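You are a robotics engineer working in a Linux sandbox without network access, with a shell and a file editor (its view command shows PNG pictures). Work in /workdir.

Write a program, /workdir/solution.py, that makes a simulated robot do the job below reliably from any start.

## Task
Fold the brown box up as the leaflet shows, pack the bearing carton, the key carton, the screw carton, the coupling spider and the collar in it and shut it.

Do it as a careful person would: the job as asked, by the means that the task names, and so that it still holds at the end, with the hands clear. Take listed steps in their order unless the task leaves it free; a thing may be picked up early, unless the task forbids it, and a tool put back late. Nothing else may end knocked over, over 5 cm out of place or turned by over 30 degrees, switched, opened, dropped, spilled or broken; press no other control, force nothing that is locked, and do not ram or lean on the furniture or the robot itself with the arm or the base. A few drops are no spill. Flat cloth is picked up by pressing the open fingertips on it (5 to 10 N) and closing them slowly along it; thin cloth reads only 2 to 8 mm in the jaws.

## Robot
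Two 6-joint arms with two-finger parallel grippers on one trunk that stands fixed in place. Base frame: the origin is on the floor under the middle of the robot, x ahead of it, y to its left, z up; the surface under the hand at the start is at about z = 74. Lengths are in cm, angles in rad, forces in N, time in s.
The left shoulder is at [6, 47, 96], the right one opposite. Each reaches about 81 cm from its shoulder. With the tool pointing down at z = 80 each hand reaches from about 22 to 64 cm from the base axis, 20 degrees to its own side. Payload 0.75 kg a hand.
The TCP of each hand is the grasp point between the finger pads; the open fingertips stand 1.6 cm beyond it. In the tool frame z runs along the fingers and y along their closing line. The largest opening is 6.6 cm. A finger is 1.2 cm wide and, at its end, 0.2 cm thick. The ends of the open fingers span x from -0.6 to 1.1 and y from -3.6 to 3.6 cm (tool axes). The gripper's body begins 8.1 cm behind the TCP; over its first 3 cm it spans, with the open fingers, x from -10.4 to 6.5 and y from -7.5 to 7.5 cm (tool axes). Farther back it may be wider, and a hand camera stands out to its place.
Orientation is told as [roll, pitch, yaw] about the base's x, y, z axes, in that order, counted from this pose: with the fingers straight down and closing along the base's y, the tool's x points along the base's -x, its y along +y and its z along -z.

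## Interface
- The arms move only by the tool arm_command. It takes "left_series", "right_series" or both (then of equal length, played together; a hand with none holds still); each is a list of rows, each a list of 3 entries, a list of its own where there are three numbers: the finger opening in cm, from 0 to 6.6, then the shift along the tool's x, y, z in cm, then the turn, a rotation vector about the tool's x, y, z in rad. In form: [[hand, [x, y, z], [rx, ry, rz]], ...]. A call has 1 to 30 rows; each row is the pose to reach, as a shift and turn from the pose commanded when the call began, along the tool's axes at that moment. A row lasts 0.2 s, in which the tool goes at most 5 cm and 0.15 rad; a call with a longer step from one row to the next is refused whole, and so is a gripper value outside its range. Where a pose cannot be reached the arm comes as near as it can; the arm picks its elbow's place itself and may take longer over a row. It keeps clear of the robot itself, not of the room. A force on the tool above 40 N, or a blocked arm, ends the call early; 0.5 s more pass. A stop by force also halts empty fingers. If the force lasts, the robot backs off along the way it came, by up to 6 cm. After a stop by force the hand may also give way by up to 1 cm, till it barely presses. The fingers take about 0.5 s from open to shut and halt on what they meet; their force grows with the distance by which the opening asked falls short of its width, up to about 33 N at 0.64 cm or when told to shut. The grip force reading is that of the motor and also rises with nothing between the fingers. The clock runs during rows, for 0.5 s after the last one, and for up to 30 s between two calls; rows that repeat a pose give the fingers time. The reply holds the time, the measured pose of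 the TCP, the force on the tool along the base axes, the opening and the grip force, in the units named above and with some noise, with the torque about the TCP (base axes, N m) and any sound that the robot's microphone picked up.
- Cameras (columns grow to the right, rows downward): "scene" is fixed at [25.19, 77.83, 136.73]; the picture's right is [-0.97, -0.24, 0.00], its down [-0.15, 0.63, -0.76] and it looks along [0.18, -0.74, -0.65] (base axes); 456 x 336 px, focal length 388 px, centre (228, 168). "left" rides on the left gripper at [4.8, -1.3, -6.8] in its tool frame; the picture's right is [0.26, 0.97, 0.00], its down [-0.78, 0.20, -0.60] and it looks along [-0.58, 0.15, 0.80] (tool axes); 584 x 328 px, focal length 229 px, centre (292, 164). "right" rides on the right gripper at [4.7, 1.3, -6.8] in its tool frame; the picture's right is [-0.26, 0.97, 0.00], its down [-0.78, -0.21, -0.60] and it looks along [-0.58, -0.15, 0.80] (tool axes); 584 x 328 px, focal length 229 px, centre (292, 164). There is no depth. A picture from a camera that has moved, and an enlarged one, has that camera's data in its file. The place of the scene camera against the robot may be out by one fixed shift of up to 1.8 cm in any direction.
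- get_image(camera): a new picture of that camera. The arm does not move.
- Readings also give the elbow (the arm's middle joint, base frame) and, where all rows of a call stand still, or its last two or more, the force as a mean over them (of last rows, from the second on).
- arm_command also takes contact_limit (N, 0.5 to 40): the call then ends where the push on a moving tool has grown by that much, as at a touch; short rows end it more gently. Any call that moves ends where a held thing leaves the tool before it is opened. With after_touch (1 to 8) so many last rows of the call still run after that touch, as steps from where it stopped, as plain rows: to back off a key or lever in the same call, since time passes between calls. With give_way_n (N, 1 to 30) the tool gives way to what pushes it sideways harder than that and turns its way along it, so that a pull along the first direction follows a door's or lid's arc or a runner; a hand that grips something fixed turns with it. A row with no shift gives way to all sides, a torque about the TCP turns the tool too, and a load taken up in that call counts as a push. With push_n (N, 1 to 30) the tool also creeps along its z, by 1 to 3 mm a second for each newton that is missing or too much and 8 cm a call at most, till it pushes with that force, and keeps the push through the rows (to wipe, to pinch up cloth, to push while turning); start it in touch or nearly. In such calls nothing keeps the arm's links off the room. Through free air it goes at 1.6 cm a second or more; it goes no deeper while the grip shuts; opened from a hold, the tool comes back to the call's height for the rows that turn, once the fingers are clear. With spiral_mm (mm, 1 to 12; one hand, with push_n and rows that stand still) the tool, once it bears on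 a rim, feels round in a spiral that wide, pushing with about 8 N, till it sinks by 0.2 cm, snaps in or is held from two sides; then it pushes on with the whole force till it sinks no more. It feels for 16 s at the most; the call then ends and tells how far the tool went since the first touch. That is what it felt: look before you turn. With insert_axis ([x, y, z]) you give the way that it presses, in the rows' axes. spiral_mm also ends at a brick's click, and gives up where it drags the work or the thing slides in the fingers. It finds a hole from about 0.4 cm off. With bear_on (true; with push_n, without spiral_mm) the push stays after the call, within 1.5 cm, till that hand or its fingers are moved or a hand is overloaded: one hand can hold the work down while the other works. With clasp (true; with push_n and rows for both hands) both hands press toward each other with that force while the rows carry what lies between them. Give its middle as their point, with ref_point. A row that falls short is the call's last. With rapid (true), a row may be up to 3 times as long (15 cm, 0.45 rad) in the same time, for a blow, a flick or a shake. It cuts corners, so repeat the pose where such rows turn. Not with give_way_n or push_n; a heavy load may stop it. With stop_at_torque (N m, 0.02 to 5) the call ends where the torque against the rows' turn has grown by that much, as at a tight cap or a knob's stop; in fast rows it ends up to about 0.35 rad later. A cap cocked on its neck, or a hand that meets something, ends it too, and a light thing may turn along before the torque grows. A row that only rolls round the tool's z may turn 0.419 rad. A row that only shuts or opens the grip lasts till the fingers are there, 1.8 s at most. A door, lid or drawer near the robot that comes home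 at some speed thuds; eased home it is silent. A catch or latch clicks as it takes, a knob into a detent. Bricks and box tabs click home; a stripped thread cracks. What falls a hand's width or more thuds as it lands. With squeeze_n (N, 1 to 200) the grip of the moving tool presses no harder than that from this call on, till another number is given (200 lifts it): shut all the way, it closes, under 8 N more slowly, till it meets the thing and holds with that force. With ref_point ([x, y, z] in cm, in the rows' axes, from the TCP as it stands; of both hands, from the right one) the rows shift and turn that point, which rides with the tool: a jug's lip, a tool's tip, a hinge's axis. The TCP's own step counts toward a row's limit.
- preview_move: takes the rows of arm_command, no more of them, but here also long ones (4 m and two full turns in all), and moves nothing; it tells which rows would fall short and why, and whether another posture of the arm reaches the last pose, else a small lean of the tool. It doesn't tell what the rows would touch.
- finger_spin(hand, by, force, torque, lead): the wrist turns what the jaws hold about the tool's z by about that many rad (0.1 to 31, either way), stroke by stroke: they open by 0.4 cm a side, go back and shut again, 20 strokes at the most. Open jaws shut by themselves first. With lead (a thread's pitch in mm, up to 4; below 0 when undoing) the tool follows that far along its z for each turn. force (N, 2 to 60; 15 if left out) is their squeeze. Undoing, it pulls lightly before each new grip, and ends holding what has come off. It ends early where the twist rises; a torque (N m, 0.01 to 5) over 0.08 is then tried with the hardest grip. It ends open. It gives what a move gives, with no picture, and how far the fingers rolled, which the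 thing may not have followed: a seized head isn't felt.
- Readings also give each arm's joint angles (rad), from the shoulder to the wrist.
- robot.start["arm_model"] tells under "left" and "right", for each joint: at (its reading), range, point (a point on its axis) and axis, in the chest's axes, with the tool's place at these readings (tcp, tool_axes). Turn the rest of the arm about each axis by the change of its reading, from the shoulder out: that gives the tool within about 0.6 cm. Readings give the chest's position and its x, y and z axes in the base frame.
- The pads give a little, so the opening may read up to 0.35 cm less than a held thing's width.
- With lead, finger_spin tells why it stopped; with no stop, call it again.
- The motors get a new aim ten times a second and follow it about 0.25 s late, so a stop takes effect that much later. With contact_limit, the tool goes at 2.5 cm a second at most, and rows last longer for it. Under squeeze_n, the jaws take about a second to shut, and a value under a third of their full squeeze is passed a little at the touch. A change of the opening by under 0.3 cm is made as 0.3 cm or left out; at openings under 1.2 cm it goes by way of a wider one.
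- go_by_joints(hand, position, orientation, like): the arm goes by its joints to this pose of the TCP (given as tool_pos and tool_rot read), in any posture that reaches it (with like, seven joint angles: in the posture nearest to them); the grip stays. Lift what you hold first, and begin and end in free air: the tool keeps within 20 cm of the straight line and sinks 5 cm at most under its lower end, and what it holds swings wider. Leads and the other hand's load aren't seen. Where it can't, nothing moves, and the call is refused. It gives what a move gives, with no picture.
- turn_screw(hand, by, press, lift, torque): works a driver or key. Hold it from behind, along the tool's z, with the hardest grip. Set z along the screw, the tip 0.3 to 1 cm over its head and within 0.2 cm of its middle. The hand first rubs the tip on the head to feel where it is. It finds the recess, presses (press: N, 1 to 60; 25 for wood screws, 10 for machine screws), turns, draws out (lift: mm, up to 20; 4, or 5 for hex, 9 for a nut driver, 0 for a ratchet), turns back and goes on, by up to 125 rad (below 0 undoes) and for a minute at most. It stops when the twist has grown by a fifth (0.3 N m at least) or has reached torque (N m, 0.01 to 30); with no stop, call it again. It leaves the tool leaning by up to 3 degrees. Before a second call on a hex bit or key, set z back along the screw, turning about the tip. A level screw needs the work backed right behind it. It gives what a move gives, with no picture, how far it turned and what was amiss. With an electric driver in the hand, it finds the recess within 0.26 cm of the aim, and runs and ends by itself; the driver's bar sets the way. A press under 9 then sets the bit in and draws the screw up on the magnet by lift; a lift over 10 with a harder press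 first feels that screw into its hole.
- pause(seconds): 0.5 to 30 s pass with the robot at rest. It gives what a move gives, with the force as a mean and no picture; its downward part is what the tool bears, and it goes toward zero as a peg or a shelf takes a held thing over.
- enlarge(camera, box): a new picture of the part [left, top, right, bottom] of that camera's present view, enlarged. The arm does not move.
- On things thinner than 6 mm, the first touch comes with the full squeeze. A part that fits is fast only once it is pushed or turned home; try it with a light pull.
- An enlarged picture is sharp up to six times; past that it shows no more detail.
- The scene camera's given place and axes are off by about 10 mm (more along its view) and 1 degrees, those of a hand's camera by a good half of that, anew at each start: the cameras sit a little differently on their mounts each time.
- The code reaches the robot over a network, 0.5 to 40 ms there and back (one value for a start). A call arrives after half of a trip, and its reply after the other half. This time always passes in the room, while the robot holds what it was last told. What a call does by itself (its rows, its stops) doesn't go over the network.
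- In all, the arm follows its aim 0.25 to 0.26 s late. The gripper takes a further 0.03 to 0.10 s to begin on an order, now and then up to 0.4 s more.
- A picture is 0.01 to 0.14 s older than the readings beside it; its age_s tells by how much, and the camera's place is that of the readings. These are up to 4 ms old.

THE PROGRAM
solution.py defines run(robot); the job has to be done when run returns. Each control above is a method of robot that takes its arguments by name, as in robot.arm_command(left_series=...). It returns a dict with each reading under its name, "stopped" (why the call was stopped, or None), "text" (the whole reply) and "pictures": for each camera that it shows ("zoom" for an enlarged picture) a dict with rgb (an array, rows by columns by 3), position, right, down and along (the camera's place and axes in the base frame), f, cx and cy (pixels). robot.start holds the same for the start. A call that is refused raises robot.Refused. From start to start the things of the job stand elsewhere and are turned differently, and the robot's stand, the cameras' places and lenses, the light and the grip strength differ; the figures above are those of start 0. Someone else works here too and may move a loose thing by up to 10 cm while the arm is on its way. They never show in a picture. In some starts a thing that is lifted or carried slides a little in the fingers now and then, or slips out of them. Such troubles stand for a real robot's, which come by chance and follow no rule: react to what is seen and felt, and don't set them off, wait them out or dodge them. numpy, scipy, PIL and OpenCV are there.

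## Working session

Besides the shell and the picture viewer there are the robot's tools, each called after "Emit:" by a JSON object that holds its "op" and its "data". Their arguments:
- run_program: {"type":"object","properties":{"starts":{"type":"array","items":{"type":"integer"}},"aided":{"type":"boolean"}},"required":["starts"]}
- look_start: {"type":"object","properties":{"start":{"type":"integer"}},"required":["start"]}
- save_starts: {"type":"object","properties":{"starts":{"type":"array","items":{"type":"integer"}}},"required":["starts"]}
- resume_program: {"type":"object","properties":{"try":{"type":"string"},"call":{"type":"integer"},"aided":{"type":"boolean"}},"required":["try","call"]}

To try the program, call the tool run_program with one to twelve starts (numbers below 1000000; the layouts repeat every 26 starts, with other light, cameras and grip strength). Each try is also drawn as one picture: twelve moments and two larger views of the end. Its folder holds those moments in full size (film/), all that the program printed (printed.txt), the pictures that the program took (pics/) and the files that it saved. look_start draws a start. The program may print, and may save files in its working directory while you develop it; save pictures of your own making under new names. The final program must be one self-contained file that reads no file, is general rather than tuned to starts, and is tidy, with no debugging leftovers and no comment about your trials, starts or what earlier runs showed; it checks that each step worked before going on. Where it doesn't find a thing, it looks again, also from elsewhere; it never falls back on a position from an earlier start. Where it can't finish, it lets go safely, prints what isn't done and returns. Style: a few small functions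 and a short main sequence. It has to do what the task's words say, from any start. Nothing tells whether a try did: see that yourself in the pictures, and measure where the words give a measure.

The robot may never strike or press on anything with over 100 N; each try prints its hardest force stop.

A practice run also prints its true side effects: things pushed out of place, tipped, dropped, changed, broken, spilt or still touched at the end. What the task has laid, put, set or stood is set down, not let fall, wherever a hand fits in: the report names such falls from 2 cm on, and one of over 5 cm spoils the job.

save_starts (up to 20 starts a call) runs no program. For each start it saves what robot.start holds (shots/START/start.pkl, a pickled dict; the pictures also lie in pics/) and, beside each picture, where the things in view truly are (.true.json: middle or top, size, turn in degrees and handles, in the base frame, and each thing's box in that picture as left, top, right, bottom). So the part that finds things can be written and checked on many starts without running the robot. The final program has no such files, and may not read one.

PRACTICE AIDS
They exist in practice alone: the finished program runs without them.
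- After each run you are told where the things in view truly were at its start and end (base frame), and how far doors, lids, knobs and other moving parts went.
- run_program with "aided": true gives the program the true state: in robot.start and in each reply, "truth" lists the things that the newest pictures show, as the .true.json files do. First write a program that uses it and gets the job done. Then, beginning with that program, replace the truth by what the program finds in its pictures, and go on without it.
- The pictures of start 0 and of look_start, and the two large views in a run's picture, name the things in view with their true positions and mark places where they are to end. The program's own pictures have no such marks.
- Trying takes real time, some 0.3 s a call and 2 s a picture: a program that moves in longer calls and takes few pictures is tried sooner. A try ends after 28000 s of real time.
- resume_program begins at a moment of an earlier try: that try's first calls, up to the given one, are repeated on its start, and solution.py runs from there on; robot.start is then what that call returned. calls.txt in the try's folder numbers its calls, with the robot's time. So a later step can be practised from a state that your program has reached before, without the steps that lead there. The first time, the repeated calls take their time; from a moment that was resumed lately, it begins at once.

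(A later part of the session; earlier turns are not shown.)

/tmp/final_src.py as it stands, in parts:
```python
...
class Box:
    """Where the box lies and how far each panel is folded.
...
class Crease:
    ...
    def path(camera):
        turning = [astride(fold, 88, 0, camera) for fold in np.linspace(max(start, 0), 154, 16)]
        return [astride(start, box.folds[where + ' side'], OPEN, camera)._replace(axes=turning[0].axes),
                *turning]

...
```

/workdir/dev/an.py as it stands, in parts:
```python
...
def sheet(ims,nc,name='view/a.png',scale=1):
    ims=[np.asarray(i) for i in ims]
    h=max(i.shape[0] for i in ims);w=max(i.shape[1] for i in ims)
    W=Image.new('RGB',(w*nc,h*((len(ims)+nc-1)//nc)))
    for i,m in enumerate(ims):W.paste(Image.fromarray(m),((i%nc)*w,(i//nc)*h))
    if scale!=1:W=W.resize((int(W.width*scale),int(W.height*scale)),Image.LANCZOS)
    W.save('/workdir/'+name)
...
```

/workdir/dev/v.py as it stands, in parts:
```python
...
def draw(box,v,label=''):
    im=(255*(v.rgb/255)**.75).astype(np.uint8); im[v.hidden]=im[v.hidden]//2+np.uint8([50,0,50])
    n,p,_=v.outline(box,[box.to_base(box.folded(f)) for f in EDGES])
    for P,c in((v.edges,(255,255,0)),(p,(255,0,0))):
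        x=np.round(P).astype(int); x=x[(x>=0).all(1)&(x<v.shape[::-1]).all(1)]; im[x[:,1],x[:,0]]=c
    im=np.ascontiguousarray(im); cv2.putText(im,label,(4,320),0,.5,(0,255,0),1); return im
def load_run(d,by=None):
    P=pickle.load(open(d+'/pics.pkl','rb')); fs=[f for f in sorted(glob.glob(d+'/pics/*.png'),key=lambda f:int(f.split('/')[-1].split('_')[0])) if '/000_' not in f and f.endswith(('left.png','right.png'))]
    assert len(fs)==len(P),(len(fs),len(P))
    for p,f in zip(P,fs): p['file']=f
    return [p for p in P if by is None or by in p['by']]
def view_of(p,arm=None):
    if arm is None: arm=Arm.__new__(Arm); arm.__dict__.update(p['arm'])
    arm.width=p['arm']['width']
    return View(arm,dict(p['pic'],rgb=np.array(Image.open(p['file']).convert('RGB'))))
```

Emit:
{"op": "run_program", "data": {"starts": [43,44,45,47,48,49,50,51], "aided": true}}

```text
start 43: the program ran to its end; ended at 1837 s after 921 calls; force stops 0; side effects: none; picture: runs/082_start43/film.png
truly, at the start (base frame, cm): brown box middle [34.8, 2.0, 74.1], turned 2.0 degrees; bearing carton middle [59.6, 17.3, 74.9], turned -93.0 degrees; brown box inside top [34.8, 2.2, 74.3], turned 2.0 degrees; key carton middle [54.4, 9.2, 74.9], turned -106.0 degrees; screw carton middle [57.0, -0.6, 75.0], turned 59.0 degrees; coupling spider middle [59.1, -12.1, 74.8], turned 162.0 degrees; collar middle [57.5, -25.2, 74.8], turned -1.0 degrees; brown box back wall middle [34.3, 13.1, 74.1], turned to -0.0 degrees (shut 90.0, open 0.0); brown box inner wall middle [35.5, -14.5, 74.1], turned to 0.0 degrees (shut 90.0, open 0.0); brown box wall top middle [35.4, -11.8, 74.1], turned to -0.0 degrees (shut 90.0, open 0.0); brown box left back ear middle [23.8,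 12.6, 74.1], turned to 0.0 degrees (shut 90.0, open 0.0); brown box right back ear middle [44.8, 13.5, 74.1], turned to 0.0 degrees (shut 90.0, open 0.0); brown box front wall middle [35.2, -9.0, 74.1], turned to -0.0 degrees (shut 90.0, open 0.0); brown box left side middle [24.2, 1.6, 74.1], turned to 0.0 degrees (shut 90.0, open 0.0); brown box left front ear middle [24.7, -9.7, 74.1], turned to -0.0 degrees (shut 90.0, open 0.0); brown box lid middle [33.8, 23.6, 74.1], turned to 0.0 degrees (shut 90.0, open 0.0)
truly, at the end (base frame, cm): brown box wall top middle [34.4, -13.8, 78.9], turned to 91.1 degrees (shut 90.0, open 0.0); brown box front wall middle [34.4, -14.1, 76.6], turned to 89.4 degrees (shut 90.0, open 0.0); brown box lid flap middle [34.4, -12.9, 76.9], turned to 86.7 degrees (shut 90.0, open 0.0); brown box inner wall middle [34.4, -13.4, 76.6], turned to 88.0 degrees (shut 90.0, open 0.0); yellow hex key middle [30.5, 41.5, 80.0], turned -90.0 degrees; brown box lid middle [34.2, -4.7, 78.9], turned to 92.9 degrees (shut 90.0, open 0.0); brown box left lid wing middle [26.4, -5.3, 77.0], turned to 89.0 degrees (shut 90.0, open 0.0); brown box left side middle [26.0, -5.7, 76.6], turned to 89.3 degrees (shut 90.0, open 0.0); key block middle [30.5, 41.5, 76.1], turned -90.0 degrees; brown box back wall middle [33.9, 3.3, 76.6], turned to 87.4 degrees (shut 90.0, open 0.0); brown box right side middle [42.3, -5.2, 76.6], turned to 89.5 degrees (shut 90.0, open 0.0); small drill bush middle [39.8, 41.0, 75.7], turned -90.0 degrees; small drill bush middle [44.9, 41.0, 75.7], turned -90.0 degrees; rest button middle [42.4, 46.0, 75.5], turned -90.0 degrees; large drill bush middle [50.0, 41.0, 75.7], turned -90.0 degrees; bush block middle [47.5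, 43.5, 74.6], turned -90.0 degrees
truly, parts that move: brown box back wall turns from 90 (shut) to 0 (open) degrees: -0 at the start, -0.8 to 90.5 on the way, 87.4 at the end; brown box inner wall turns from 90 (shut) to 0 (open) degrees: 0 at the start, 0 to 109.2 on the way, 88 at the end; brown box wall top turns from 90 (shut) to 0 (open) degrees: -0 at the start, -0 to 97.9 on the way, 91.1 at the end; brown box left back ear turns from 90 (shut) to 0 (open) degrees: 0 at the start, -62 to 153.8 on the way, 89.4 at the end; brown box right back ear turns from 90 (shut) to 0 (open) degrees: 0 at the start, -74.7 to 152.7 on the way, 89.4 at the end; brown box front wall turns from 90 (shut) to 0 (open) degrees: -0 at the start, -0.5 to 90.6 on the way, 89.4 at the end; brown box left side turns from 90 (shut) to 0 (open) degrees: 0 at the start, 0 to 155.7 on the way, 89.3 at the end; brown box left front ear turns from 90 (shut) to 0 (open) degrees: -0 at the start, -62 to 154.2 on the way, 89.6 at the end

start 44: the program ran to its end; ended at 1824 s after 899 calls; force stops 0; side effects: none; picture: runs/082_start44/film.png
truly, at the start (base frame, cm): brown box middle [39.3, -13.1, 74.1], turned 16.0 degrees; bearing carton middle [55.5, 22.3, 74.9], turned 75.0 degrees; brown box inside top [39.2, -12.9, 74.3], turned 16.0 degrees; key carton middle [61.1, 4.5, 74.9], turned 0.0 degrees; screw carton middle [55.6, -8.7, 75.0], turned 42.0 degrees; coupling spider middle [59.8, -27.1, 74.8], turned -154.0 degrees; collar middle [59.0, -18.8, 74.8], turned -125.0 degrees; brown box lid middle [33.2, 7.7, 74.1], turned to 0.0 degrees (shut 90.0, open 0.0); brown box lid flap middle [30.4, 17.4, 74.1], turned to 0.0 degrees (shut 90.0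, open 0.0); brown box right lid wing middle [42.3, 10.7, 74.1], turned to 0.0 degrees (shut 90.0, open 0.0); brown box left lid wing middle [24.0, 5.3, 74.1], turned to 0.0 degrees (shut 90.0, open 0.0); brown box back wall middle [36.2, -2.4, 74.1], turned to -0.0 degrees (shut 90.0, open 0.0); brown box front wall middle [42.4, -23.7, 74.1], turned to -0.0 degrees (shut 90.0, open 0.0); brown box left front ear middle [32.3, -26.8, 74.1], turned to -0.0 degrees (shut 90.0, open 0.0); brown box left side middle [29.1, -16.0, 74.1], turned to 0.0 degrees (shut 90.0, open 0.0); brown box wall top middle [43.1, -26.3, 74.1], turned to 0.0 degrees (shut 90.0, open 0.0)
truly, at the end (base frame, cm): brown box wall top middle [33.3, -13.5, 78.9], turned to 90.9 degrees (shut 90.0, open 0.0); brown box front wall middle [33.4, -13.8, 76.6], turned to 89.4 degrees (shut 90.0, open 0.0); yellow hex key middle [30.5, 41.5, 80.0], turned -90.0 degrees; brown box inner wall middle [33.3, -13.1, 76.6], turned to 88.3 degrees (shut 90.0, open 0.0); brown box lid flap middle [33.3, -12.7, 76.7], turned to 86.2 degrees (shut 90.0, open 0.0); brown box lid middle [33.1, -4.4, 78.8], turned to 93.4 degrees (shut 90.0, open 0.0); brown box left lid wing middle [25.4, -5.0, 77.0], turned to 89.9 degrees (shut 90.0, open 0.0); brown box left side middle [24.9, -5.4, 76.6], turned to 89.8 degrees (shut 90.0, open 0.0); key block middle [30.5, 41.5, 76.1], turned -90.0 degrees; brown box back wall middle [32.8, 3.6, 76.6], turned to 87.4 degrees (shut 90.0, open 0.0); brown box right side middle [41.2, -4.9, 76.6], turned to 90.6 degrees (shut 90.0, open 0.0); small drill bush middle [39.8, 41.0, 75.7], turned -90.0 degrees; small drill bush middle [44.9, 41.0, 75.7], turned -90.0 degrees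; rest button middle [42.4, 46.0, 75.5], turned -90.0 degrees; large drill bush middle [50.0, 41.0, 75.7], turned -90.0 degrees; bush block middle [47.5, 43.5, 74.6], turned -90.0 degrees
truly, parts that move: brown box lid turns from 90 (shut) to 0 (open) degrees: 0 at the start, -1.7 to 93.4 on the way, 93.4 at the end; brown box lid flap turns from 90 (shut) to 0 (open) degrees: 0 at the start, 0 to 123.1 on the way, 86.2 at the end; brown box right lid wing turns from 90 (shut) to 0 (open) degrees: 0 at the start, 0 to 160.2 on the way, 94.4 at the end; brown box left lid wing turns from 90 (shut) to 0 (open) degrees: 0 at the start, 0 to 154.9 on the way, 89.9 at the end; brown box back wall turns from 90 (shut) to 0 (open) degrees: -0 at the start, -1.1 to 90.5 on the way, 87.4 at the end; brown box front wall turns from 90 (shut) to 0 (open) degrees: -0 at the start, -0.2 to 90.6 on the way, 89.4 at the end; brown box left front ear turns from 90 (shut) to 0 (open) degrees: -0 at the start, -55.7 to 153.6 on the way, 89.6 at the end; brown box left side turns from 90 (shut) to 0 (open) degrees: 0 at the start, 0 to 153.8 on the way, 89.8 at the end

start 45: the program ran to its end; ended at 1785 s after 878 calls; force stops 0; side effects: none; picture: runs/082_start45/film.png
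truly, at the start (base frame, cm): brown box middle [36.0, -11.9, 74.1], turned 9.0 degrees; bearing carton middle [50.4, 28.3, 74.9], turned -47.0 degrees; brown box inside top [36.0, -11.7, 74.3], turned 9.0 degrees; key carton middle [56.4, -4.2, 74.9], turned 138.0 degrees; screw carton middle [55.0, 4.7, 75.0], turned -101.0 degrees; coupling spider middle [56.3, -17.8, 74.8], turned -49.0 degrees; collar middle [54.0, -25.9, 74.8], turned -164.0 degrees; brown box wall top middle [38.3, -25.5, 74.1], turned to -0.0 degrees (shut 90.0, open 0.0); brown box inner wall middle [38.7, -28.2, 74.1], turned to 0.0 degrees (shut 90.0, open 0.0); brown box front wall middle [37.8, -22.8, 74.1], turned to -0.0 degrees (shut 90.0, open 0.0); brown box left front ear middle [27.4, -24.7, 74.1], turned to -0.0 degrees (shut 90.0, open 0.0); brown box lid middle [32.5, 9.5, 74.1], turned to 0.0 degrees (shut 90.0, open 0.0); brown box right lid wing middle [41.9, 11.3, 74.1], turned to 0.0 degrees (shut 90.0, open 0.0); brown box right front ear middle [48.3, -21.3, 74.1], turned to -0.0 degrees (shut 90.0, open 0.0); brown box back wall middle [34.2, -0.9, 74.1], turned to -0.0 degrees (shut 90.0, open 0.0); brown box lid flap middle [30.9, 19.4, 74.1], turned to 0.0 degrees (shut 90.0, open 0.0)
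truly, at the end (base frame, cm): brown box wall top middle [33.4, -14.2, 79.0], turned to 90.0 degrees (shut 90.0, open 0.0); brown box front wall middle [33.4, -14.6, 76.6], turned to 89.4 degrees (shut 90.0, open 0.0); brown box inner wall middle [33.4, -13.9, 76.6], turned to 89.2 degrees (shut 90.0, open 0.0); yellow hex key middle [30.5, 41.5, 80.0], turned -90.0 degrees; brown box lid flap middle [33.4, -13.4, 76.4], turned to 85.1 degrees (shut 90.0, open 0.0); brown box lid middle [33.2, -5.2, 78.6], turned to 94.6 degrees (shut 90.0, open 0.0); brown box left side middle [25.1, -6.0, 76.6], turned to 89.6 degrees (shut 90.0, open 0.0); brown box left lid wing middle [25.5, -5.5, 76.8], turned to 89.2 degrees (shut 90.0, open 0.0); key block middle [30.5, 41.5, 76.1], turned -90.0 degrees; brown box back wall middle [33.1, 2.9, 76.6], turned to 87.5 degrees (shut 90.0, open 0.0); brown box right side middle [41.4, -5.8, 76.6], turned to 90.1 degrees (shut 90.0, open 0.0); small drill bush middle [39.8, 41.0, 75.7], turned -90.0 degrees; small drill bush middle [44.9, 41.0, 75.7], turned -90.0 degrees; rest button middle [42.4, 46.0, 75.5], turned -90.0 degrees; large drill bush middle [50.0, 41.0, 75.7], turned -90.0 degrees; bush block middle [47.5, 43.5, 74.6], turned -90.0 degrees
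truly, parts that move: brown box wall top turns from 90 (shut) to 0 (open) degrees: -0 at the start, -0 to 97.3 on the way, 90 at the end; brown box inner wall turns from 90 (shut) to 0 (open) degrees: 0 at the start, 0 to 107.4 on the way, 89.2 at the end; brown box front wall turns from 90 (shut) to 0 (open) degrees: -0 at the start, -0.2 to 90.6 on the way, 89.4 at the end; brown box left front ear turns from 90 (shut) to 0 (open) degrees: -0 at the start, -55.1 to 153.5 on the way, 89.6 at the end; brown box lid turns from 90 (shut) to 0 (open) degrees: 0 at the start, -1.5 to 94.8 on the way, 94.6 at the end; brown box right lid wing turns from 90 (shut) to 0 (open) degrees: 0 at the start, 0 to 156.9 on the way, 92.5 at the end; brown box right front ear turns from 90 (shut) to 0 (open) degrees: -0 at the start, -74.5 to 153.5 on the way, 89.6 at the end; brown box back wall turns from 90 (shut) to 0 (open) degrees: -0 at the start, -2.2 to 90.5 on the way, 87.5 at the end

start 47: the program ran to its end; ended at 431 s after 243 calls; force stops 0; side effects: none; picture: runs/082_start47/film.png
truly, at the start (base frame, cm): brown box middle [33.5, -8.6, 74.1], turned -12.0 degrees; bearing carton middle [56.4, 27.9, 74.9], turned -31.0 degrees; brown box inside top [33.5, -8.4, 74.3], turned -12.0 degrees; key carton middle [56.4, 6.5, 74.9], turned 0.0 degrees; screw carton middle [58.8, -10.2, 75.0], turned 82.0 degrees; coupling spider middle [55.9, -17.3, 74.8], turned 14.0 degrees; collar middle [59.4, -24.4, 74.8], turned 73.0 degrees; brown box lid middle [37.8, 12.6, 74.1], turned to 0.0 degrees (shut 90.0, open 0.0); brown box lid flap middle [39.9, 22.5, 74.1], turned to 0.0 degrees (shut 90.0, open 0.0); brown box right lid wing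 middle [47.3, 11.0, 74.1], turned to 0.0 degrees (shut 90.0, open 0.0); brown box left lid wing middle [28.5, 14.8, 74.1], turned to 0.0 degrees (shut 90.0, open 0.0); brown box back wall middle [35.7, 2.3, 74.1], turned to -0.0 degrees (shut 90.0, open 0.0); brown box right back ear middle [46.0, 0.1, 74.1], turned to 0.0 degrees (shut 90.0, open 0.0); brown box wall top middle [30.7, -22.1, 74.1], turned to -0.0 degrees (shut 90.0, open 0.0); brown box front wall middle [31.3, -19.4, 74.1], turned to -0.0 degrees (shut 90.0, open 0.0); brown box left back ear middle [25.4, 4.3, 74.1], turned to 0.0 degrees (shut 90.0, open 0.0)
truly, at the end (base frame, cm): brown box middle [33.5, -8.6, 74.1], turned -12.0 degrees; bearing carton middle [56.4, 27.9, 74.9], turned -31.0 degrees; brown box inside top [33.5, -8.4, 74.3], turned -12.0 degrees; key carton middle [56.4, 6.5, 74.9], turned 0.0 degrees; screw carton middle [58.8, -10.2, 75.0], turned 82.0 degrees; coupling spider middle [55.9, -17.3, 74.8], turned 14.0 degrees; collar middle [59.4, -24.4, 74.8], turned 73.0 degrees; yellow hex key middle [30.5, 41.5, 80.0], turned -90.0 degrees; brown box right side middle [43.9, -10.7, 74.1], turned to 0.0 degrees (shut 90.0, open 0.0); key block middle [30.5, 41.5, 76.1], turned -90.0 degrees; brown box back wall middle [35.7, 2.3, 74.1], turned to -0.0 degrees (shut 90.0, open 0.0); brown box front wall middle [31.3, -19.4, 74.1], turned to -0.0 degrees (shut 90.0, open 0.0); brown box left side middle [23.2, -6.5, 74.1], turned to 0.0 degrees (shut 90.0, open 0.0); brown box right back ear middle [46.0, 0.1, 74.1], turned to 0.0 degrees (shut 90.0, open 0.0); brown box wall top middle [30.7, -22.1, 74.1], turned to -0.0 degrees (shut 90.0, open 0.0); brown box right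 front ear middle [41.6, -21.7, 74.1], turned to -0.0 degrees (shut 90.0, open 0.0)
truly, parts that move: brown box lid turns from 90 (shut) to 0 (open) degrees: 0 at the start, 0 to 0 on the way, 0 at the end; brown box lid flap turns from 90 (shut) to 0 (open) degrees: 0 at the start, 0 to 0 on the way, 0 at the end; brown box right lid wing turns from 90 (shut) to 0 (open) degrees: 0 at the start, 0 to 0 on the way, 0 at the end; brown box left lid wing turns from 90 (shut) to 0 (open) degrees: 0 at the start, 0 to 0 on the way, 0 at the end; brown box back wall turns from 90 (shut) to 0 (open) degrees: -0 at the start, -0 to -0 on the way, -0 at the end; brown box right back ear turns from 90 (shut) to 0 (open) degrees: 0 at the start, 0 to 0 on the way, 0 at the end; brown box wall top turns from 90 (shut) to 0 (open) degrees: -0 at the start, -0 to -0 on the way, -0 at the end; brown box front wall turns from 90 (shut) to 0 (open) degrees: -0 at the start, -0 to -0 on the way, -0 at the end

start 48: the program ran to its end; ended at 1634 s after 822 calls; force stops 0; side effects: none; picture: runs/082_start48/film.png
truly, at the start (base frame, cm): brown box middle [35.2, 4.2, 74.1], turned 28.0 degrees; bearing carton middle [59.6, 22.6, 74.9], turned 97.0 degrees; brown box inside top [35.2, 4.3, 74.3], turned 28.0 degrees; key carton middle [55.0, 9.1, 74.9], turned 53.0 degrees; screw carton middle [56.2, -0.2, 75.0], turned -89.0 degrees; coupling spider middle [54.7, -10.1, 74.8], turned 2.0 degrees; collar middle [56.7, -17.9, 74.8], turned -36.0 degrees; brown box right back ear middle [39.3, 18.9, 74.1], turned to 0.0 degrees (shut 90.0, open 0.0); brown box right side middle [44.5, 9.2, 74.1], turned to -0.0 degrees (shut 90.0, open 0.0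); brown box back wall middle [30.0, 13.9, 74.1], turned to -0.0 degrees (shut 90.0, open 0.0); brown box right lid wing middle [33.3, 28.0, 74.1], turned to 0.0 degrees (shut 90.0, open 0.0); brown box lid middle [25.0, 23.2, 74.1], turned to -0.0 degrees (shut 90.0, open 0.0); brown box left back ear middle [20.7, 8.9, 74.1], turned to 0.0 degrees (shut 90.0, open 0.0); yellow hex key middle [30.5, 41.5, 80.0], turned -90.0 degrees; brown box right front ear middle [49.9, -0.7, 74.1], turned to -0.0 degrees (shut 90.0, open 0.0); brown box left side middle [25.9, -0.8, 74.1], turned to 0.0 degrees (shut 90.0, open 0.0)
truly, at the end (base frame, cm): brown box wall top middle [34.0, -13.9, 78.9], turned to 90.8 degrees (shut 90.0, open 0.0); brown box front wall middle [34.0, -14.3, 76.6], turned to 89.4 degrees (shut 90.0, open 0.0); brown box inner wall middle [34.0, -13.6, 76.6], turned to 88.4 degrees (shut 90.0, open 0.0); yellow hex key middle [30.5, 41.5, 80.0], turned -90.0 degrees; brown box lid flap middle [34.0, -13.1, 76.7], turned to 86.2 degrees (shut 90.0, open 0.0); brown box lid middle [33.7, -4.9, 78.8], turned to 93.5 degrees (shut 90.0, open 0.0); brown box left lid wing middle [26.0, -5.4, 76.9], turned to 88.7 degrees (shut 90.0, open 0.0); brown box left side middle [25.5, -5.9, 76.6], turned to 89.4 degrees (shut 90.0, open 0.0); brown box back wall middle [33.4, 3.2, 76.6], turned to 87.5 degrees (shut 90.0, open 0.0); key block middle [30.5, 41.5, 76.1], turned -90.0 degrees; brown box right side middle [41.9, -5.3, 76.6], turned to 90.3 degrees (shut 90.0, open 0.0); small drill bush middle [39.8, 41.0, 75.7], turned -90.0 degrees; small drill bush middle [44.9, 41.0, 75.7], turned -90.0 degrees; rest button middle [42.4, 46.0, 75.5], turned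 -90.0 degrees; large drill bush middle [50.0, 41.0, 75.7], turned -90.0 degrees; bush block middle [47.5, 43.5, 74.6], turned -90.0 degrees
truly, parts that move: brown box right back ear turns from 90 (shut) to 0 (open) degrees: 0 at the start, -75.3 to 151.3 on the way, 89.4 at the end; brown box right side turns from 90 (shut) to 0 (open) degrees: -0 at the start, -0 to 159.9 on the way, 90.3 at the end; brown box back wall turns from 90 (shut) to 0 (open) degrees: -0 at the start, -1.4 to 90.5 on the way, 87.5 at the end; brown box right lid wing turns from 90 (shut) to 0 (open) degrees: 0 at the start, 0 to 162.3 on the way, 95.6 at the end; brown box lid turns from 90 (shut) to 0 (open) degrees: -0 at the start, -1.7 to 93.5 on the way, 93.5 at the end; brown box left back ear turns from 90 (shut) to 0 (open) degrees: 0 at the start, -63.5 to 154.2 on the way, 89.4 at the end; brown box right front ear turns from 90 (shut) to 0 (open) degrees: -0 at the start, -75.4 to 153.5 on the way, 89.6 at the end; brown box left side turns from 90 (shut) to 0 (open) degrees: 0 at the start, 0 to 156.2 on the way, 89.4 at the end

start 49: the program ran to its end; ended at 2735 s after 1447 calls; force stops 0; side effects: none; picture: runs/082_start49/film.png
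truly, at the start (base frame, cm): brown box middle [32.2, 2.0, 74.1], turned -9.0 degrees; bearing carton middle [59.7, 18.1, 74.9], turned 121.0 degrees; brown box inside top [32.3, 2.1, 74.3], turned -9.0 degrees; key carton middle [59.4, 31.2, 74.9], turned -126.0 degrees; screw carton middle [57.2, 9.5, 75.0], turned -70.0 degrees; coupling spider middle [48.2, -6.9, 74.8], turned -115.0 degrees; collar middle [56.8, 0.8, 74.8], turned 43.0 degrees; brown box front wall middle [30.4, -9.0, 74.1], turned to -0.0 degrees (shut 90.0, open 0.0); brown box wall top middle [30.0, -11.7, 74.1], turned to -0.0 degrees (shut 90.0, open 0.0); brown box inner wall middle [29.5, -14.3, 74.1], turned to 0.0 degrees (shut 90.0, open 0.0); brown box left front ear middle [20.0, -7.4, 74.1], turned to -0.0 degrees (shut 90.0, open 0.0); brown box lid middle [35.8, 23.3, 74.1], turned to 0.0 degrees (shut 90.0, open 0.0); brown box lid flap middle [37.4, 33.2, 74.1], turned to 0.0 degrees (shut 90.0, open 0.0); brown box left side middle [21.8, 3.7, 74.1], turned to -0.0 degrees (shut 90.0, open 0.0); brown box left lid wing middle [26.4, 25.2, 74.1], turned to 0.0 degrees (shut 90.0, open 0.0); brown box right front ear middle [40.8, -10.9, 74.1], turned to -0.0 degrees (shut 90.0, open 0.0)
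truly, at the end (base frame, cm): brown box wall top middle [33.5, -14.3, 79.0], turned to 89.8 degrees (shut 90.0, open 0.0); brown box front wall middle [33.5, -14.7, 76.6], turned to 89.4 degrees (shut 90.0, open 0.0); brown box inner wall middle [33.5, -13.9, 76.6], turned to 89.3 degrees (shut 90.0, open 0.0); brown box lid flap middle [33.5, -13.5, 76.8], turned to 86.3 degrees (shut 90.0, open 0.0); brown box lid middle [33.4, -5.3, 78.8], turned to 93.4 degrees (shut 90.0, open 0.0); brown box left lid wing middle [25.7, -5.6, 77.0], turned to 89.0 degrees (shut 90.0, open 0.0); brown box left side middle [25.2, -6.0, 76.6], turned to 89.4 degrees (shut 90.0, open 0.0); brown box right side middle [41.5, -5.9, 76.6], turned to 90.0 degrees (shut 90.0, open 0.0); brown box back wall middle [33.3, 2.8, 76.6], turned to 87.4 degrees (shut 90.0, open 0.0); key block middle [30.5, 51.5, 76.1], turned -90.0 degrees; small drill bush middle [39.8, 51.0, 75.7], turned -90.0 degrees; small drill bush middle [44.9, 51.0, 75.7], turned -90.0 degrees; large drill bush middle [50.0, 51.0, 75.7], turned -90.0 degrees; rest button middle [42.4, 56.0, 75.5], turned -90.0 degrees; bush block middle [47.5, 53.5, 74.6], turned -90.0 degrees; large drill bush middle [55.1, 51.0, 75.7], turned -90.0 degrees
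truly, parts that move: brown box front wall turns from 90 (shut) to 0 (open) degrees: -0 at the start, -0.2 to 90.5 on the way, 89.4 at the end; brown box wall top turns from 90 (shut) to 0 (open) degrees: -0 at the start, -0.1 to 97.6 on the way, 89.8 at the end; brown box inner wall turns from 90 (shut) to 0 (open) degrees: 0 at the start, 0 to 103.1 on the way, 89.3 at the end; brown box left front ear turns from 90 (shut) to 0 (open) degrees: -0 at the start, -63.2 to 154.6 on the way, 89.6 at the end; brown box lid turns from 90 (shut) to 0 (open) degrees: 0 at the start, -1.5 to 93.4 on the way, 93.4 at the end; brown box lid flap turns from 90 (shut) to 0 (open) degrees: 0 at the start, 0 to 115.6 on the way, 86.3 at the end; brown box left side turns from 90 (shut) to 0 (open) degrees: -0 at the start, -0 to 156.1 on the way, 89.4 at the end; brown box left lid wing turns from 90 (shut) to 0 (open) degrees: 0 at the start, 0 to 155.4 on the way, 89 at the end

start 50: the program ran to its end; ended at 2225 s after 1087 calls; force stops 1, the hardest at 40 N; side effects: none; picture: runs/082_start50/film.png
truly, at the start (base frame, cm): brown box middle [35.1, 17.0, 74.1], turned 29.0 degrees; bearing carton middle [54.8, 37.6, 74.9], turned -75.0 degrees; brown box inside top [35.0, 17.1, 74.3], turned 29.0 degrees; key carton middle [56.8, 25.8, 74.9], turned 162.0 degrees; screw carton middle [55.7, 9.6, 75.0], turned -98.0 degrees; coupling spider middle [59.0, -10.5, 74.8], turned -61.0 degrees; collar middle [58.8, -1.3, 74.8], turned -35.0 degrees; brown box right back ear middle [38.8, 31.8, 74.1], turned to 0.0 degrees (shut 90.0, open 0.0); brown box right side middle [44.3, 22.2, 74.1], turned to -0.0 degrees (shut 90.0, open 0.0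); brown box back wall middle [29.6, 26.6, 74.1], turned to -0.0 degrees (shut 90.0, open 0.0); brown box right lid wing middle [32.6, 40.8, 74.1], turned to 0.0 degrees (shut 90.0, open 0.0); brown box lid middle [24.5, 35.8, 74.1], turned to -0.0 degrees (shut 90.0, open 0.0); brown box right front ear middle [49.8, 12.4, 74.1], turned to -0.0 degrees (shut 90.0, open 0.0); brown box left back ear middle [20.5, 21.4, 74.1], turned to 0.0 degrees (shut 90.0, open 0.0); brown box left side middle [25.9, 11.8, 74.1], turned to 0.0 degrees (shut 90.0, open 0.0); brown box front wall middle [40.5, 7.3, 74.1], turned to -0.0 degrees (shut 90.0, open 0.0)
truly, at the end (base frame, cm): brown box wall top middle [34.5, -14.4, 78.9], turned to 91.3 degrees (shut 90.0, open 0.0); brown box front wall middle [34.5, -14.8, 76.6], turned to 89.4 degrees (shut 90.0, open 0.0); brown box inner wall middle [34.4, -14.0, 76.6], turned to 87.8 degrees (shut 90.0, open 0.0); brown box lid flap middle [34.4, -13.6, 76.7], turned to 86.1 degrees (shut 90.0, open 0.0); brown box lid middle [34.2, -5.4, 78.8], turned to 93.5 degrees (shut 90.0, open 0.0); brown box left lid wing middle [26.5, -5.9, 76.9], turned to 89.2 degrees (shut 90.0, open 0.0); brown box left side middle [26.1, -6.3, 76.6], turned to 89.8 degrees (shut 90.0, open 0.0); brown box back wall middle [34.0, 2.7, 76.6], turned to 87.4 degrees (shut 90.0, open 0.0); brown box right side middle [42.4, -5.8, 76.6], turned to 89.9 degrees (shut 90.0, open 0.0); yellow hex key middle [30.5, 56.5, 80.0], turned -90.0 degrees; key block middle [30.5, 56.5, 76.1], turned -90.0 degrees; small drill bush middle [39.8, 56.0, 75.7], turned -90.0 degrees; small drill bush middle [44.9, 56.0, 75.7], turned -90.0 degrees; large drill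 bush middle [50.0, 56.0, 75.7], turned -90.0 degrees
truly, parts that move: brown box right back ear turns from 90 (shut) to 0 (open) degrees: 0 at the start, -74.5 to 152.1 on the way, 89.4 at the end; brown box right side turns from 90 (shut) to 0 (open) degrees: -0 at the start, -0 to 159.6 on the way, 89.9 at the end; brown box back wall turns from 90 (shut) to 0 (open) degrees: -0 at the start, -1.8 to 90.5 on the way, 87.4 at the end; brown box right lid wing turns from 90 (shut) to 0 (open) degrees: 0 at the start, 0 to 161.4 on the way, 95.2 at the end; brown box lid turns from 90 (shut) to 0 (open) degrees: -0 at the start, -1.6 to 93.5 on the way, 93.5 at the end; brown box right front ear turns from 90 (shut) to 0 (open) degrees: -0 at the start, -74.5 to 152.8 on the way, 89.6 at the end; brown box left back ear turns from 90 (shut) to 0 (open) degrees: 0 at the start, -68.3 to 153.7 on the way, 89.4 at the end; brown box left side turns from 90 (shut) to 0 (open) degrees: 0 at the start, 0 to 157.6 on the way, 89.8 at the end

start 51: the program ran to its end; ended at 1762 s after 873 calls; force stops 0; side effects: none; picture: runs/082_start51/film.png
truly, at the start (base frame, cm): brown box middle [38.2, -9.8, 74.1], turned 14.0 degrees; bearing carton middle [58.7, -1.0, 74.9], turned 133.0 degrees; brown box inside top [38.2, -9.6, 74.3], turned 14.0 degrees; key carton middle [57.5, 7.1, 74.9], turned 162.0 degrees; screw carton middle [45.5, 29.1, 75.0], turned 133.0 degrees; coupling spider middle [59.6, -12.5, 74.8], turned -173.0 degrees; collar middle [58.9, -22.7, 74.8], turned -48.0 degrees; brown box left front ear middle [30.6, -23.2, 74.1], turned to -0.0 degrees (shut 90.0, open 0.0); brown box front wall middle [40.9, -20.5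, 74.1], turned to -0.0 degrees (shut 90.0, open 0.0); brown box wall top middle [41.5, -23.2, 74.1], turned to -0.0 degrees (shut 90.0, open 0.0); brown box inner wall middle [42.2, -25.8, 74.1], turned to 0.0 degrees (shut 90.0, open 0.0); brown box left side middle [27.9, -12.3, 74.1], turned to 0.0 degrees (shut 90.0, open 0.0); brown box right front ear middle [51.1, -18.2, 74.1], turned to -0.0 degrees (shut 90.0, open 0.0); brown box lid middle [33.0, 11.2, 74.1], turned to 0.0 degrees (shut 90.0, open 0.0); brown box right side middle [48.5, -7.2, 74.1], turned to 0.0 degrees (shut 90.0, open 0.0); brown box lid flap middle [30.6, 21.0, 74.1], turned to 0.0 degrees (shut 90.0, open 0.0)
truly, at the end (base frame, cm): brown box wall top middle [34.3, -13.8, 79.0], turned to 90.3 degrees (shut 90.0, open 0.0); brown box front wall middle [34.3, -14.2, 76.6], turned to 89.4 degrees (shut 90.0, open 0.0); yellow hex key middle [30.5, 41.5, 80.0], turned -90.0 degrees; brown box inner wall middle [34.3, -13.4, 76.6], turned to 88.9 degrees (shut 90.0, open 0.0); brown box lid flap middle [34.2, -13.0, 76.5], turned to 85.3 degrees (shut 90.0, open 0.0); brown box lid middle [34.0, -4.8, 78.7], turned to 94.4 degrees (shut 90.0, open 0.0); brown box left lid wing middle [26.3, -5.2, 76.8], turned to 89.1 degrees (shut 90.0, open 0.0); brown box left side middle [25.9, -5.7, 76.6], turned to 89.8 degrees (shut 90.0, open 0.0); key block middle [30.5, 41.5, 76.1], turned -90.0 degrees; brown box back wall middle [33.9, 3.3, 76.6], turned to 87.5 degrees (shut 90.0, open 0.0); brown box right side middle [42.2, -5.3, 76.6], turned to 89.8 degrees (shut 90.0, open 0.0); small drill bush middle [39.8, 41.0, 75.7], turned -90.0 degrees; small drill bush middle [44.9, 41.0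, 75.7], turned -90.0 degrees; rest button middle [42.4, 46.0, 75.5], turned -90.0 degrees; large drill bush middle [50.0, 41.0, 75.7], turned -90.0 degrees; bush block middle [47.5, 43.5, 74.6], turned -90.0 degrees
truly, parts that move: brown box left front ear turns from 90 (shut) to 0 (open) degrees: -0 at the start, -58 to 153.5 on the way, 89.6 at the end; brown box front wall turns from 90 (shut) to 0 (open) degrees: -0 at the start, -0.2 to 90.6 on the way, 89.4 at the end; brown box wall top turns from 90 (shut) to 0 (open) degrees: -0 at the start, -0.1 to 97.3 on the way, 90.3 at the end; brown box inner wall turns from 90 (shut) to 0 (open) degrees: 0 at the start, 0 to 108.9 on the way, 88.9 at the end; brown box left side turns from 90 (shut) to 0 (open) degrees: 0 at the start, 0 to 154.4 on the way, 89.8 at the end; brown box right front ear turns from 90 (shut) to 0 (open) degrees: -0 at the start, -73.5 to 152.5 on the way, 89.6 at the end; brown box lid turns from 90 (shut) to 0 (open) degrees: 0 at the start, -1.4 to 94.8 on the way, 94.4 at the end; brown box right side turns from 90 (shut) to 0 (open) degrees: 0 at the start, 0 to 159.3 on the way, 89.8 at the end
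```

```bash
cd /workdir; ./sum 082 22
```

```text
== runs/082_start43 82 310 470 518 676 861 921 
ns 20/17,ns 92/92,fs -0/0,fs 7/8,fs 20/20,fs 95/95,iw 16/16,fbe 84/88,ffe 95/89,nbe 83/89,nfe 92/89,fw 92/89 iw 90/88,fwg 16/17,fwg 98/97,nwg 17/17,nwg 92/91,flap 19/17,flap 62/62,bw 20/22 lid 1/-2,bw 88/87 lid 89/93,
 col 0.1 0.0;  bea -0.1 0.1;  cou 0.2 0.0; slide key 54.6 9.1;  key -0.0 -0.0; slide scr 57.0 -0.8;  scr 0.0 -0.3; 
== runs/082_start44 81 221 362 410 586 840 899 
ns 18/16,ns 91/91,fs 17/16,fs 94/94,iw 16/17,fbe 85/89,ffe 98/89,nbe 89/89,nfe 90/89,fw 91/89 iw 90/88,fwg 14/17,fwg 96/95,nwg 18/17,nwg 93/92,flap 16/17,flap 64/64,bw 21/22 lid 1/-2,bw 89/87 lid 89/93,
632 PARTS col err -0.6 -0.2 0.0 tilt0
791 PARTS bea err 0.2 -0.6 -0.7 tilt0
840 PARTS bea err 0.2 -0.5 -0.6 tilt0
 bea 0.2 -0.1;  cou -0.1 0.1;  col 0.3 -0.1;  scr -0.1 -0.2; slide key 62.2 3.8;  key 0.0 -0.3; 
== runs/082_start45 81 221 344 392 602 819 878 
ns 20/17,ns 91/91,fs 15/17,fs 95/94,iw 16/16,fbe 82/87,ffe 97/89,nbe 88/89,nfe 91/89,fw 93/89 iw 90/89,fwg 3/6,fwg 23/23,fwg 94/93,nwg 19/17,nwg 93/93,flap 19/17,flap 61/60,bw 20/21 lid 1/-2,bw 87/88 lid 90/95,
pack the parts: the bearing carton is not in the fingers
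   at 691 ["pick_up:raise Failed(f'the {name} is not in the fingers')"]
765 PARTS bea err -0.1 0.6 0.1 tilt0
 col 0.2 -0.3;  bea -0.2 0.3;  cou -0.0 -0.1; slide key 57.5 -3.6;  key 0.1 -0.0; slide scr 55.9 5.3;  scr -0.2 0.2; 
== runs/082_start47 

FAILED the flat box was not found ['run', 'trial', 'calibrate']

== runs/082_start48 82 222 363 411 587 763 822 
ns 19/16,ns 93/92,fs 15/16,fs 95/95,iw 16/16,fbe 84/87,ffe 98/89,nbe 83/89,nfe 90/89,fw 92/89 iw 90/88,fwg 14/17,fwg 97/97,nwg 19/17,nwg 93/92,flap 16/17,flap 63/63,bw 20/22 lid 1/-2,bw 89/88 lid 93/94,
 col -0.2 -0.3;  bea -0.0 0.4;  cou 0.0 -0.1; slide key 54.6 9.4;  key -0.2 0.0; slide scr 55.8 0.2;  scr -0.1 -0.3; 
== runs/082_start49 82 344 504 552 1182 1387 1447 
ns 20/16,ns 93/92,fs -0/0,fs -0/0,fs 3/4,fs 18/20,fs 95/94,iw 16/16,fbe 85/88,ffe 100/88,nbe 84/89,nfe 89/89,fw 92/89 iw 90/89,fwg 6/9,fwg 22/24,fwg 96/96,nwg -2/0,nwg -2/0,nwg -2/0,nwg -1/0,nwg -1/0,nwg -1/0,nwg 17/16,nwg 93/93,flap 20/17,flap 63/63,bw 20/23 lid 2/-2,bw 90/87 lid 93/93,
1226 PARTS col err 0.0 0.6 -0.0 tilt0
1254 PARTS col err 0.0 0.8 -0.0 tilt0
1277 PARTS col err 0.3 0.9 0.0 tilt0
pack the parts: the screw carton is not in the fingers
   at 1285 ["pick_up:raise Failed(f'the {name} is not in the fingers')"]
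1296 PARTS col err 0.1 0.6 -0.0 tilt0
1317 PARTS col err 0.0 0.7 0.0 tilt0
1335 PARTS col err 0.2 0.8 0.0 tilt0
1356 PARTS col err 0.2 0.7 0.0 tilt0
 bea -0.1 0.1;  key -0.0 0.3;  cou -0.0 -0.1; slide scr 62.1 4.9;  scr -0.2 -0.0; slide col 57.0 1.6;  col -0.1 0.1; 
== runs/082_start50 82 257 398 446 621 1027 1087 
ns 19/16,ns 94/93,fs 5/6,fs 21/22,fs 95/94,iw 16/17,fbe 83/88,ffe 98/88,nbe 80/89,nfe 91/89,fw 92/89 iw 90/87,fwg -1/1,fwg 14/18,fwg 97/96,nwg 17/17,nwg 94/93,flap 20/17,flap 62/61,bw 20/22 lid 1/-2,bw 89/87 lid 89/94,
lift the far wing: stopped in row 2 (left hand):  at 40 N
   at 474 ['<lambda>:lambda: pinch_up(rig, box, name, forces.pop(0)), (name,), le', 'pinch_up:rig.move(arm, pinching(0), squeeze_n=24, wait=3)']
683 PARTS col err 0.0 0.8 -0.0 tilt0
733 PARTS col err 0.0 0.7 -0.0 tilt0
755 PARTS col err 0.0 0.7 -0.0 tilt0
797 PARTS col err 0.0 0.9 -0.0 tilt0
847 PARTS bea err -0.2 0.6 0.3 tilt0 col err 0.1 0.9 -0.0 tilt0
889 PARTS bea err -0.2 0.6 -0.1 tilt0 col err 0.0 0.8 0.0 tilt0
936 PARTS col err 0.1 0.6 0.0 tilt0
 bea 0.0 0.1;  key 0.0 -0.1; slide cou 58.8 -9.8;  cou 0.3 -0.1; slide scr 55.5 10.1;  scr 0.0 0.1; slide col 58.8 -0.4;  col 0.7 -0.2; 
== runs/082_start51 81 221 362 410 606 814 873 
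ns 18/16,ns 92/91,fs 15/16,fs 94/94,iw 16/17,fbe 83/87,ffe 97/88,nbe 82/89,nfe 90/89,fw 91/89 iw 90/88,fwg 10/14,fwg 97/96,nwg 17/17,nwg 93/92,flap 16/17,flap 63/62,bw 21/23 lid 1/-1,bw 89/88 lid 93/94,
 col -0.1 -0.4;  scr 0.2 0.2;  cou -0.1 -0.2; slide bea 58.5 -1.6;  bea 0.1 -0.4; slide key 57.4 6.6;  key 0.1 0.1; 
```

```bash
cd /workdir && cat dev/recal.py dev/v.py
```

```text
import sys; sys.path.insert(0,'/workdir/dev')
from v import *
for d in sorted(glob.glob(f'/workdir/runs/{sys.argv[1]}*')):
  P=load_run(d,'calibrate')
  class R: pass
  rig=R(); rig.arms=[]
  for h in('left','right'):
    a=Arm.__new__(Arm); a.__dict__.update(next(p for p in P if p['hand']==h)['arm']); a.offsets=a.offsets*0; a.mount=a.mount*0; rig.arms.append(a)
  box=Box([36,0,0],1)
  for rnd in (P[:26],P[26:])[:len(P)//26]:
    views=[]; print(d[-11:],end=' ')
    for p in rnd:
      v=view_of(p,rig.arms[p['hand']=='right']); s=spot_blank(box,v); print('%d'%(100*v.found/max(v.expected,1)) if s else 'x',end=' ')
      if s: box=box if views else s; views.append(v); adjust(rig,box,views,{})
    print('\n   ',settle(rig,box,views),box.place-P[0]['true'][0],*[np.degrees(a.offsets).round(1) for a in rig.arms],*[a.mount[:3] for a in rig.arms])
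"""offline access to the final code"""
import sys,glob,pickle,time,json; sys.path.insert(0,'/workdir/dev')
from PIL import Image
from an import sheet
_f='/tmp/final_src.py'; open(_f,'w').write(''.join(open(f).read() for f in sorted(glob.glob('/workdir/src/*.py')))); exec(compile(open(_f).read(),_f,'exec'))
np.set_printoptions(precision=2, suppress=True, linewidth=200)
def draw(box,v,label=''):
    im=(255*(v.rgb/255)**.75).astype(np.uint8); im[v.hidden]=im[v.hidden]//2+np.uint8([50,0,50])
    n,p,_=v.outline(box,[box.to_base(box.folded(f)) for f in EDGES])
    for P,c in((v.edges,(255,255,0)),(p,(255,0,0))):
        x=np.round(P).astype(int); x=x[(x>=0).all(1)&(x<v.shape[::-1]).all(1)]; im[x[:,1],x[:,0]]=c
    im=np.ascontiguousarray(im); cv2.putText(im,label,(4,320),0,.5,(0,255,0),1); return im
def load_run(d,by=None):
    P=pickle.load(open(d+'/pics.pkl','rb')); fs=[f for f in sorted(glob.glob(d+'/pics/*.png'),key=lambda f:int(f.split('/')[-1].split('_')[0])) if '/000_' not in f and f.endswith(('left.png','right.png'))]
    assert len(fs)==len(P),(len(fs),len(P))
    for p,f in zip(P,fs): p['file']=f
    return [p for p in P if by is None or by in p['by']]
def view_of(p,arm=None):
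    if arm is None: arm=Arm.__new__(Arm); arm.__dict__.update(p['arm'])
    arm.width=p['arm']['width']
    return View(arm,dict(p['pic'],rgb=np.array(Image.open(p['file']).convert('RGB'))))
```

```bash
cd /workdir && python dev/recal.py 082_start47; python - <<'E'
import sys; sys.path.insert(0,'/workdir/dev')
from v import *
P=load_run('/workdir/runs/082_start47')
ims=[]
for i in (0,3,13,16):
    p=P[i]; v=view_of(p); b=Box(*p['true'][:2]); ims.append(draw(b,v,f"{p['n']} {p['hand']} {v.arm.card_shade}")); print(p['hand'],v.arm.card_shade, np.percentile(v.warmth,[5,25,50,75,95]),v.card.mean(),v.ground.mean(),len(v.edges))
sheet(ims,2)
E
```

```text
082_start47 98 98 98 98 99 95 96 97 97 89 91 99 99 94 x x x x x x x x x x x x 
    False [ 0.   -0.27 -0.83] [-0.5  0.3 -0.  -0.6 -2.4 -3.2] [-0.2  0.9  0.8 -2.2 -2.1 -2.2] [ 0.53 -0.24 -1.43] [ 0.   -0.07  0.08]
082_start47 97 97 97 97 98 98 97 97 98 88 96 97 99 x x x x x x x x x x x x x 98 97 98 89 98 95 97 97 98 87 91 96 98 x x x x x x x x x x x x x 
    False [ 0.5   0.02 -0.34] [-0.   0.3  0.  -0.6 -2.4 -3.2] [-0. -0. -0. -0. -0.  0.] [ 0.53 -0.24 -1.47] [-0. -0. -0.]
left [181.76   0.5    0.07] [-0.6  -0.46 -0.38 -0.25  0.03] 0.19792014700968927 0.3772187186769128 1744
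left [187.52   0.52   0.08] [-0.61 -0.46 -0.39 -0.25  0.  ] 0.21784685098563314 0.23221370698296023 545
right [164.04   0.46   0.02] [-0.38 -0.19 -0.1   0.08  0.24] 0.35516726528566656 0.12782429836284664 590
right [113.62   0.35   0.01] [-0.26 -0.1   0.04  0.31  0.36] 0.3600432258603408 0.0018010775141997996 0
```

View /workdir/view/a.png

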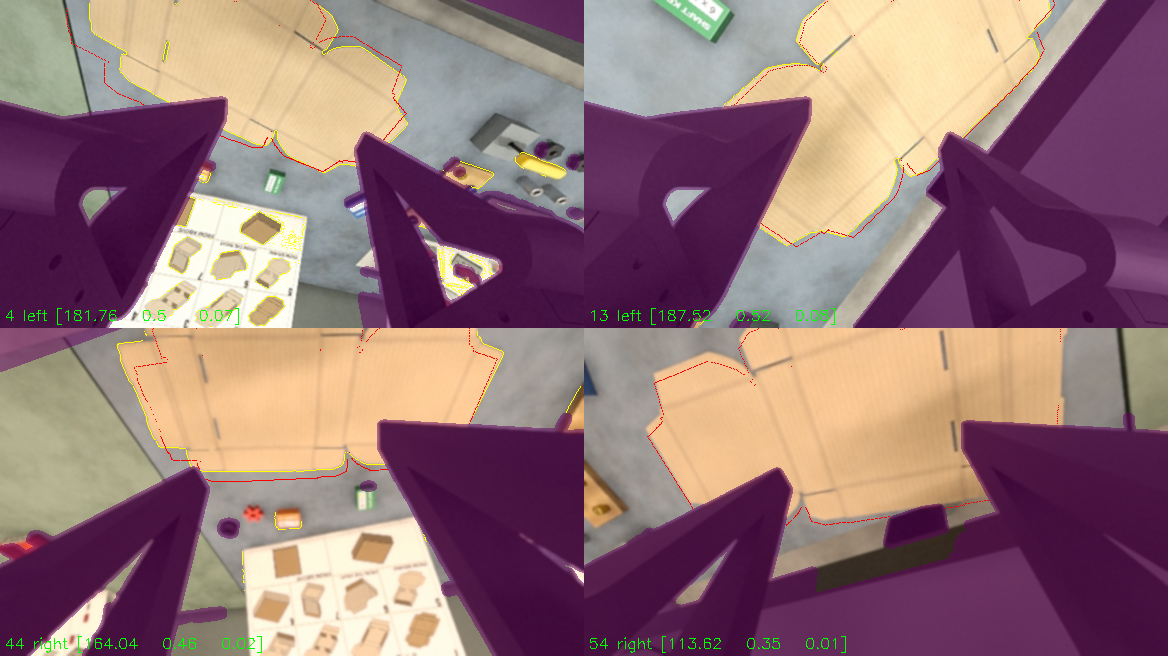

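```bash
cd /workdir && ls shots | tr '\n' ' '; ls shots/0 shots/0/pics; cat dev/cols.py | head -30
```

```text
0 1 10 11 12 13 14 15 16 17 18 19 2 20 21 22 23 24 25 3 4 5 6 7 8 9 shots/0:
pics
start.pkl

shots/0/pics:
000_left.json
000_left.png
000_left.true.json
000_right.json
000_right.png
000_right.true.json
000_scene.json
000_scene.png
000_scene.true.json
import sys; sys.path.insert(0,'/workdir/dev')
from v import *
D={k:[] for k in list(PARTS)+['bg']}
for d in sorted(glob.glob(f'/workdir/runs/{sys.argv[1]}*')):
    for p in load_run(d):
        if not {'find_parts','pick_up'}&set(p['by']): continue
        v=view_of(p); X=np.dstack([v.light,v.warmth,v.green])
        for t in p['truth'] or []:
            k=t['name']
            if k not in PARTS or np.linalg.norm(v.eye-t['centre'])>42: continue
            c=np.array([*t['centre'][:2],t['foot_top_z'][1]])+[*(p['box'][0]-p['true'][0])[:2],0]; a=np.radians(np.arange(0,360,15)); ring=np.c_[np.cos(a),np.sin(a),0*a]
            px=v.pixels(c+ring*{'collar':1.5,'coupling spider':1.1}.get(k,1.6)); bg=v.pixels(c+ring*4.2-UP)
            if sample(v.fingers,bg,True).any(): continue
            S=np.array([sample(X[...,i],px) for i in range(3)]).T; S=S[np.argsort(S[:,0])[4:12]] if 'carton' in k else S
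            D[k].append(np.median(S,0)); D['bg'].append(np.median([sample(X[...,i],bg) for i in range(3)],1))
im=np.full((400,1200,3),255,np.uint8)
for k,c in zip(D,[(0,0,255),(0,160,0),(255,150,0),(255,0,0),(0,0,0),(170,170,170)]):
    for l,w,g in D[k]:
        for i,(x,y) in enumerate((((w+2.4)/3.6,1-l/1.6),((w+2.4)/3.6,.5-g/1.2),(.5+g/1.2,1-l/1.6))): cv2.circle(im,(int(400*(i+np.clip(x,0,1))),int(400*y)),2,c,-1)
for i in (0,1):
    for w in(-2,-1,0,1): cv2.putText(im,'|%d'%w,(int(400*(i+(w+2.4)/3.6)),395),0,.4,(0,0,0))
for l in(.5,1,1.5): cv2.putText(im,'_%.1f'%l,(0,int(400*(1-l/1.6))),0,.4,(0,0,0))
for g in(-.4,-.2,0,.2,.4): cv2.putText(im,'_%.1f'%g,(400,int(400*(.5-g/1.2))),0,.4,(0,0,0)); cv2.putText(im,'|%.1f'%g,(int(800+400*(.5+g/1.2)),395),0,.4,(0,0,0))
sheet([im],1)
```

Emit:
{"op": "save_starts", "data": {"starts": [200,201,202,203,204,205,206,207,208,209,210,211,212,213,214,215,216,217,218,219]}}

```text
shots/200: start.pkl, pics/000_scene.true.json, pics/000_right.true.json, pics/000_left.true.json
shots/201: start.pkl, pics/000_scene.true.json, pics/000_right.true.json, pics/000_left.true.json
shots/202: start.pkl, pics/000_scene.true.json, pics/000_right.true.json, pics/000_left.true.json
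shots/203: start.pkl, pics/000_scene.true.json, pics/000_right.true.json, pics/000_left.true.json
shots/204: start.pkl, pics/000_scene.true.json, pics/000_right.true.json, pics/000_left.true.json
shots/205: start.pkl, pics/000_scene.true.json, pics/000_right.true.json, pics/000_left.true.json
shots/206: start.pkl, pics/000_scene.true.json, pics/000_right.true.json, pics/000_left.true.json
shots/207: start.pkl, pics/000_scene.true.json, pics/000_right.true.json, pics/000_left.true.json
shots/208: start.pkl, pics/000_scene.true.json, pics/000_right.true.json, pics/000_left.true.json
shots/209: start.pkl, pics/000_scene.true.json, pics/000_right.true.json, pics/000_left.true.json
shots/210: start.pkl, pics/000_scene.true.json, pics/000_right.true.json, pics/000_left.true.json
shots/211: start.pkl, pics/000_scene.true.json, pics/000_right.true.json, pics/000_left.true.json
shots/212: start.pkl, pics/000_scene.true.json, pics/000_right.true.json, pics/000_left.true.json
shots/213: start.pkl, pics/000_scene.true.json, pics/000_right.true.json, pics/000_left.true.json
shots/214: start.pkl, pics/000_scene.true.json, pics/000_right.true.json, pics/000_left.true.json
shots/215: start.pkl, pics/000_scene.true.json, pics/000_right.true.json, pics/000_left.true.json
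shots/216: start.pkl, pics/000_scene.true.json, pics/000_right.true.json, pics/000_left.true.json
shots/217: start.pkl, pics/000_scene.true.json, pics/000_right.true.json, pics/000_left.true.json
shots/218: start.pkl, pics/000_scene.true.json, pics/000_right.true.json, pics/000_left.true.json
shots/219: start.pkl, pics/000_scene.true.json, pics/000_right.true.json, pics/000_left.true.json
```

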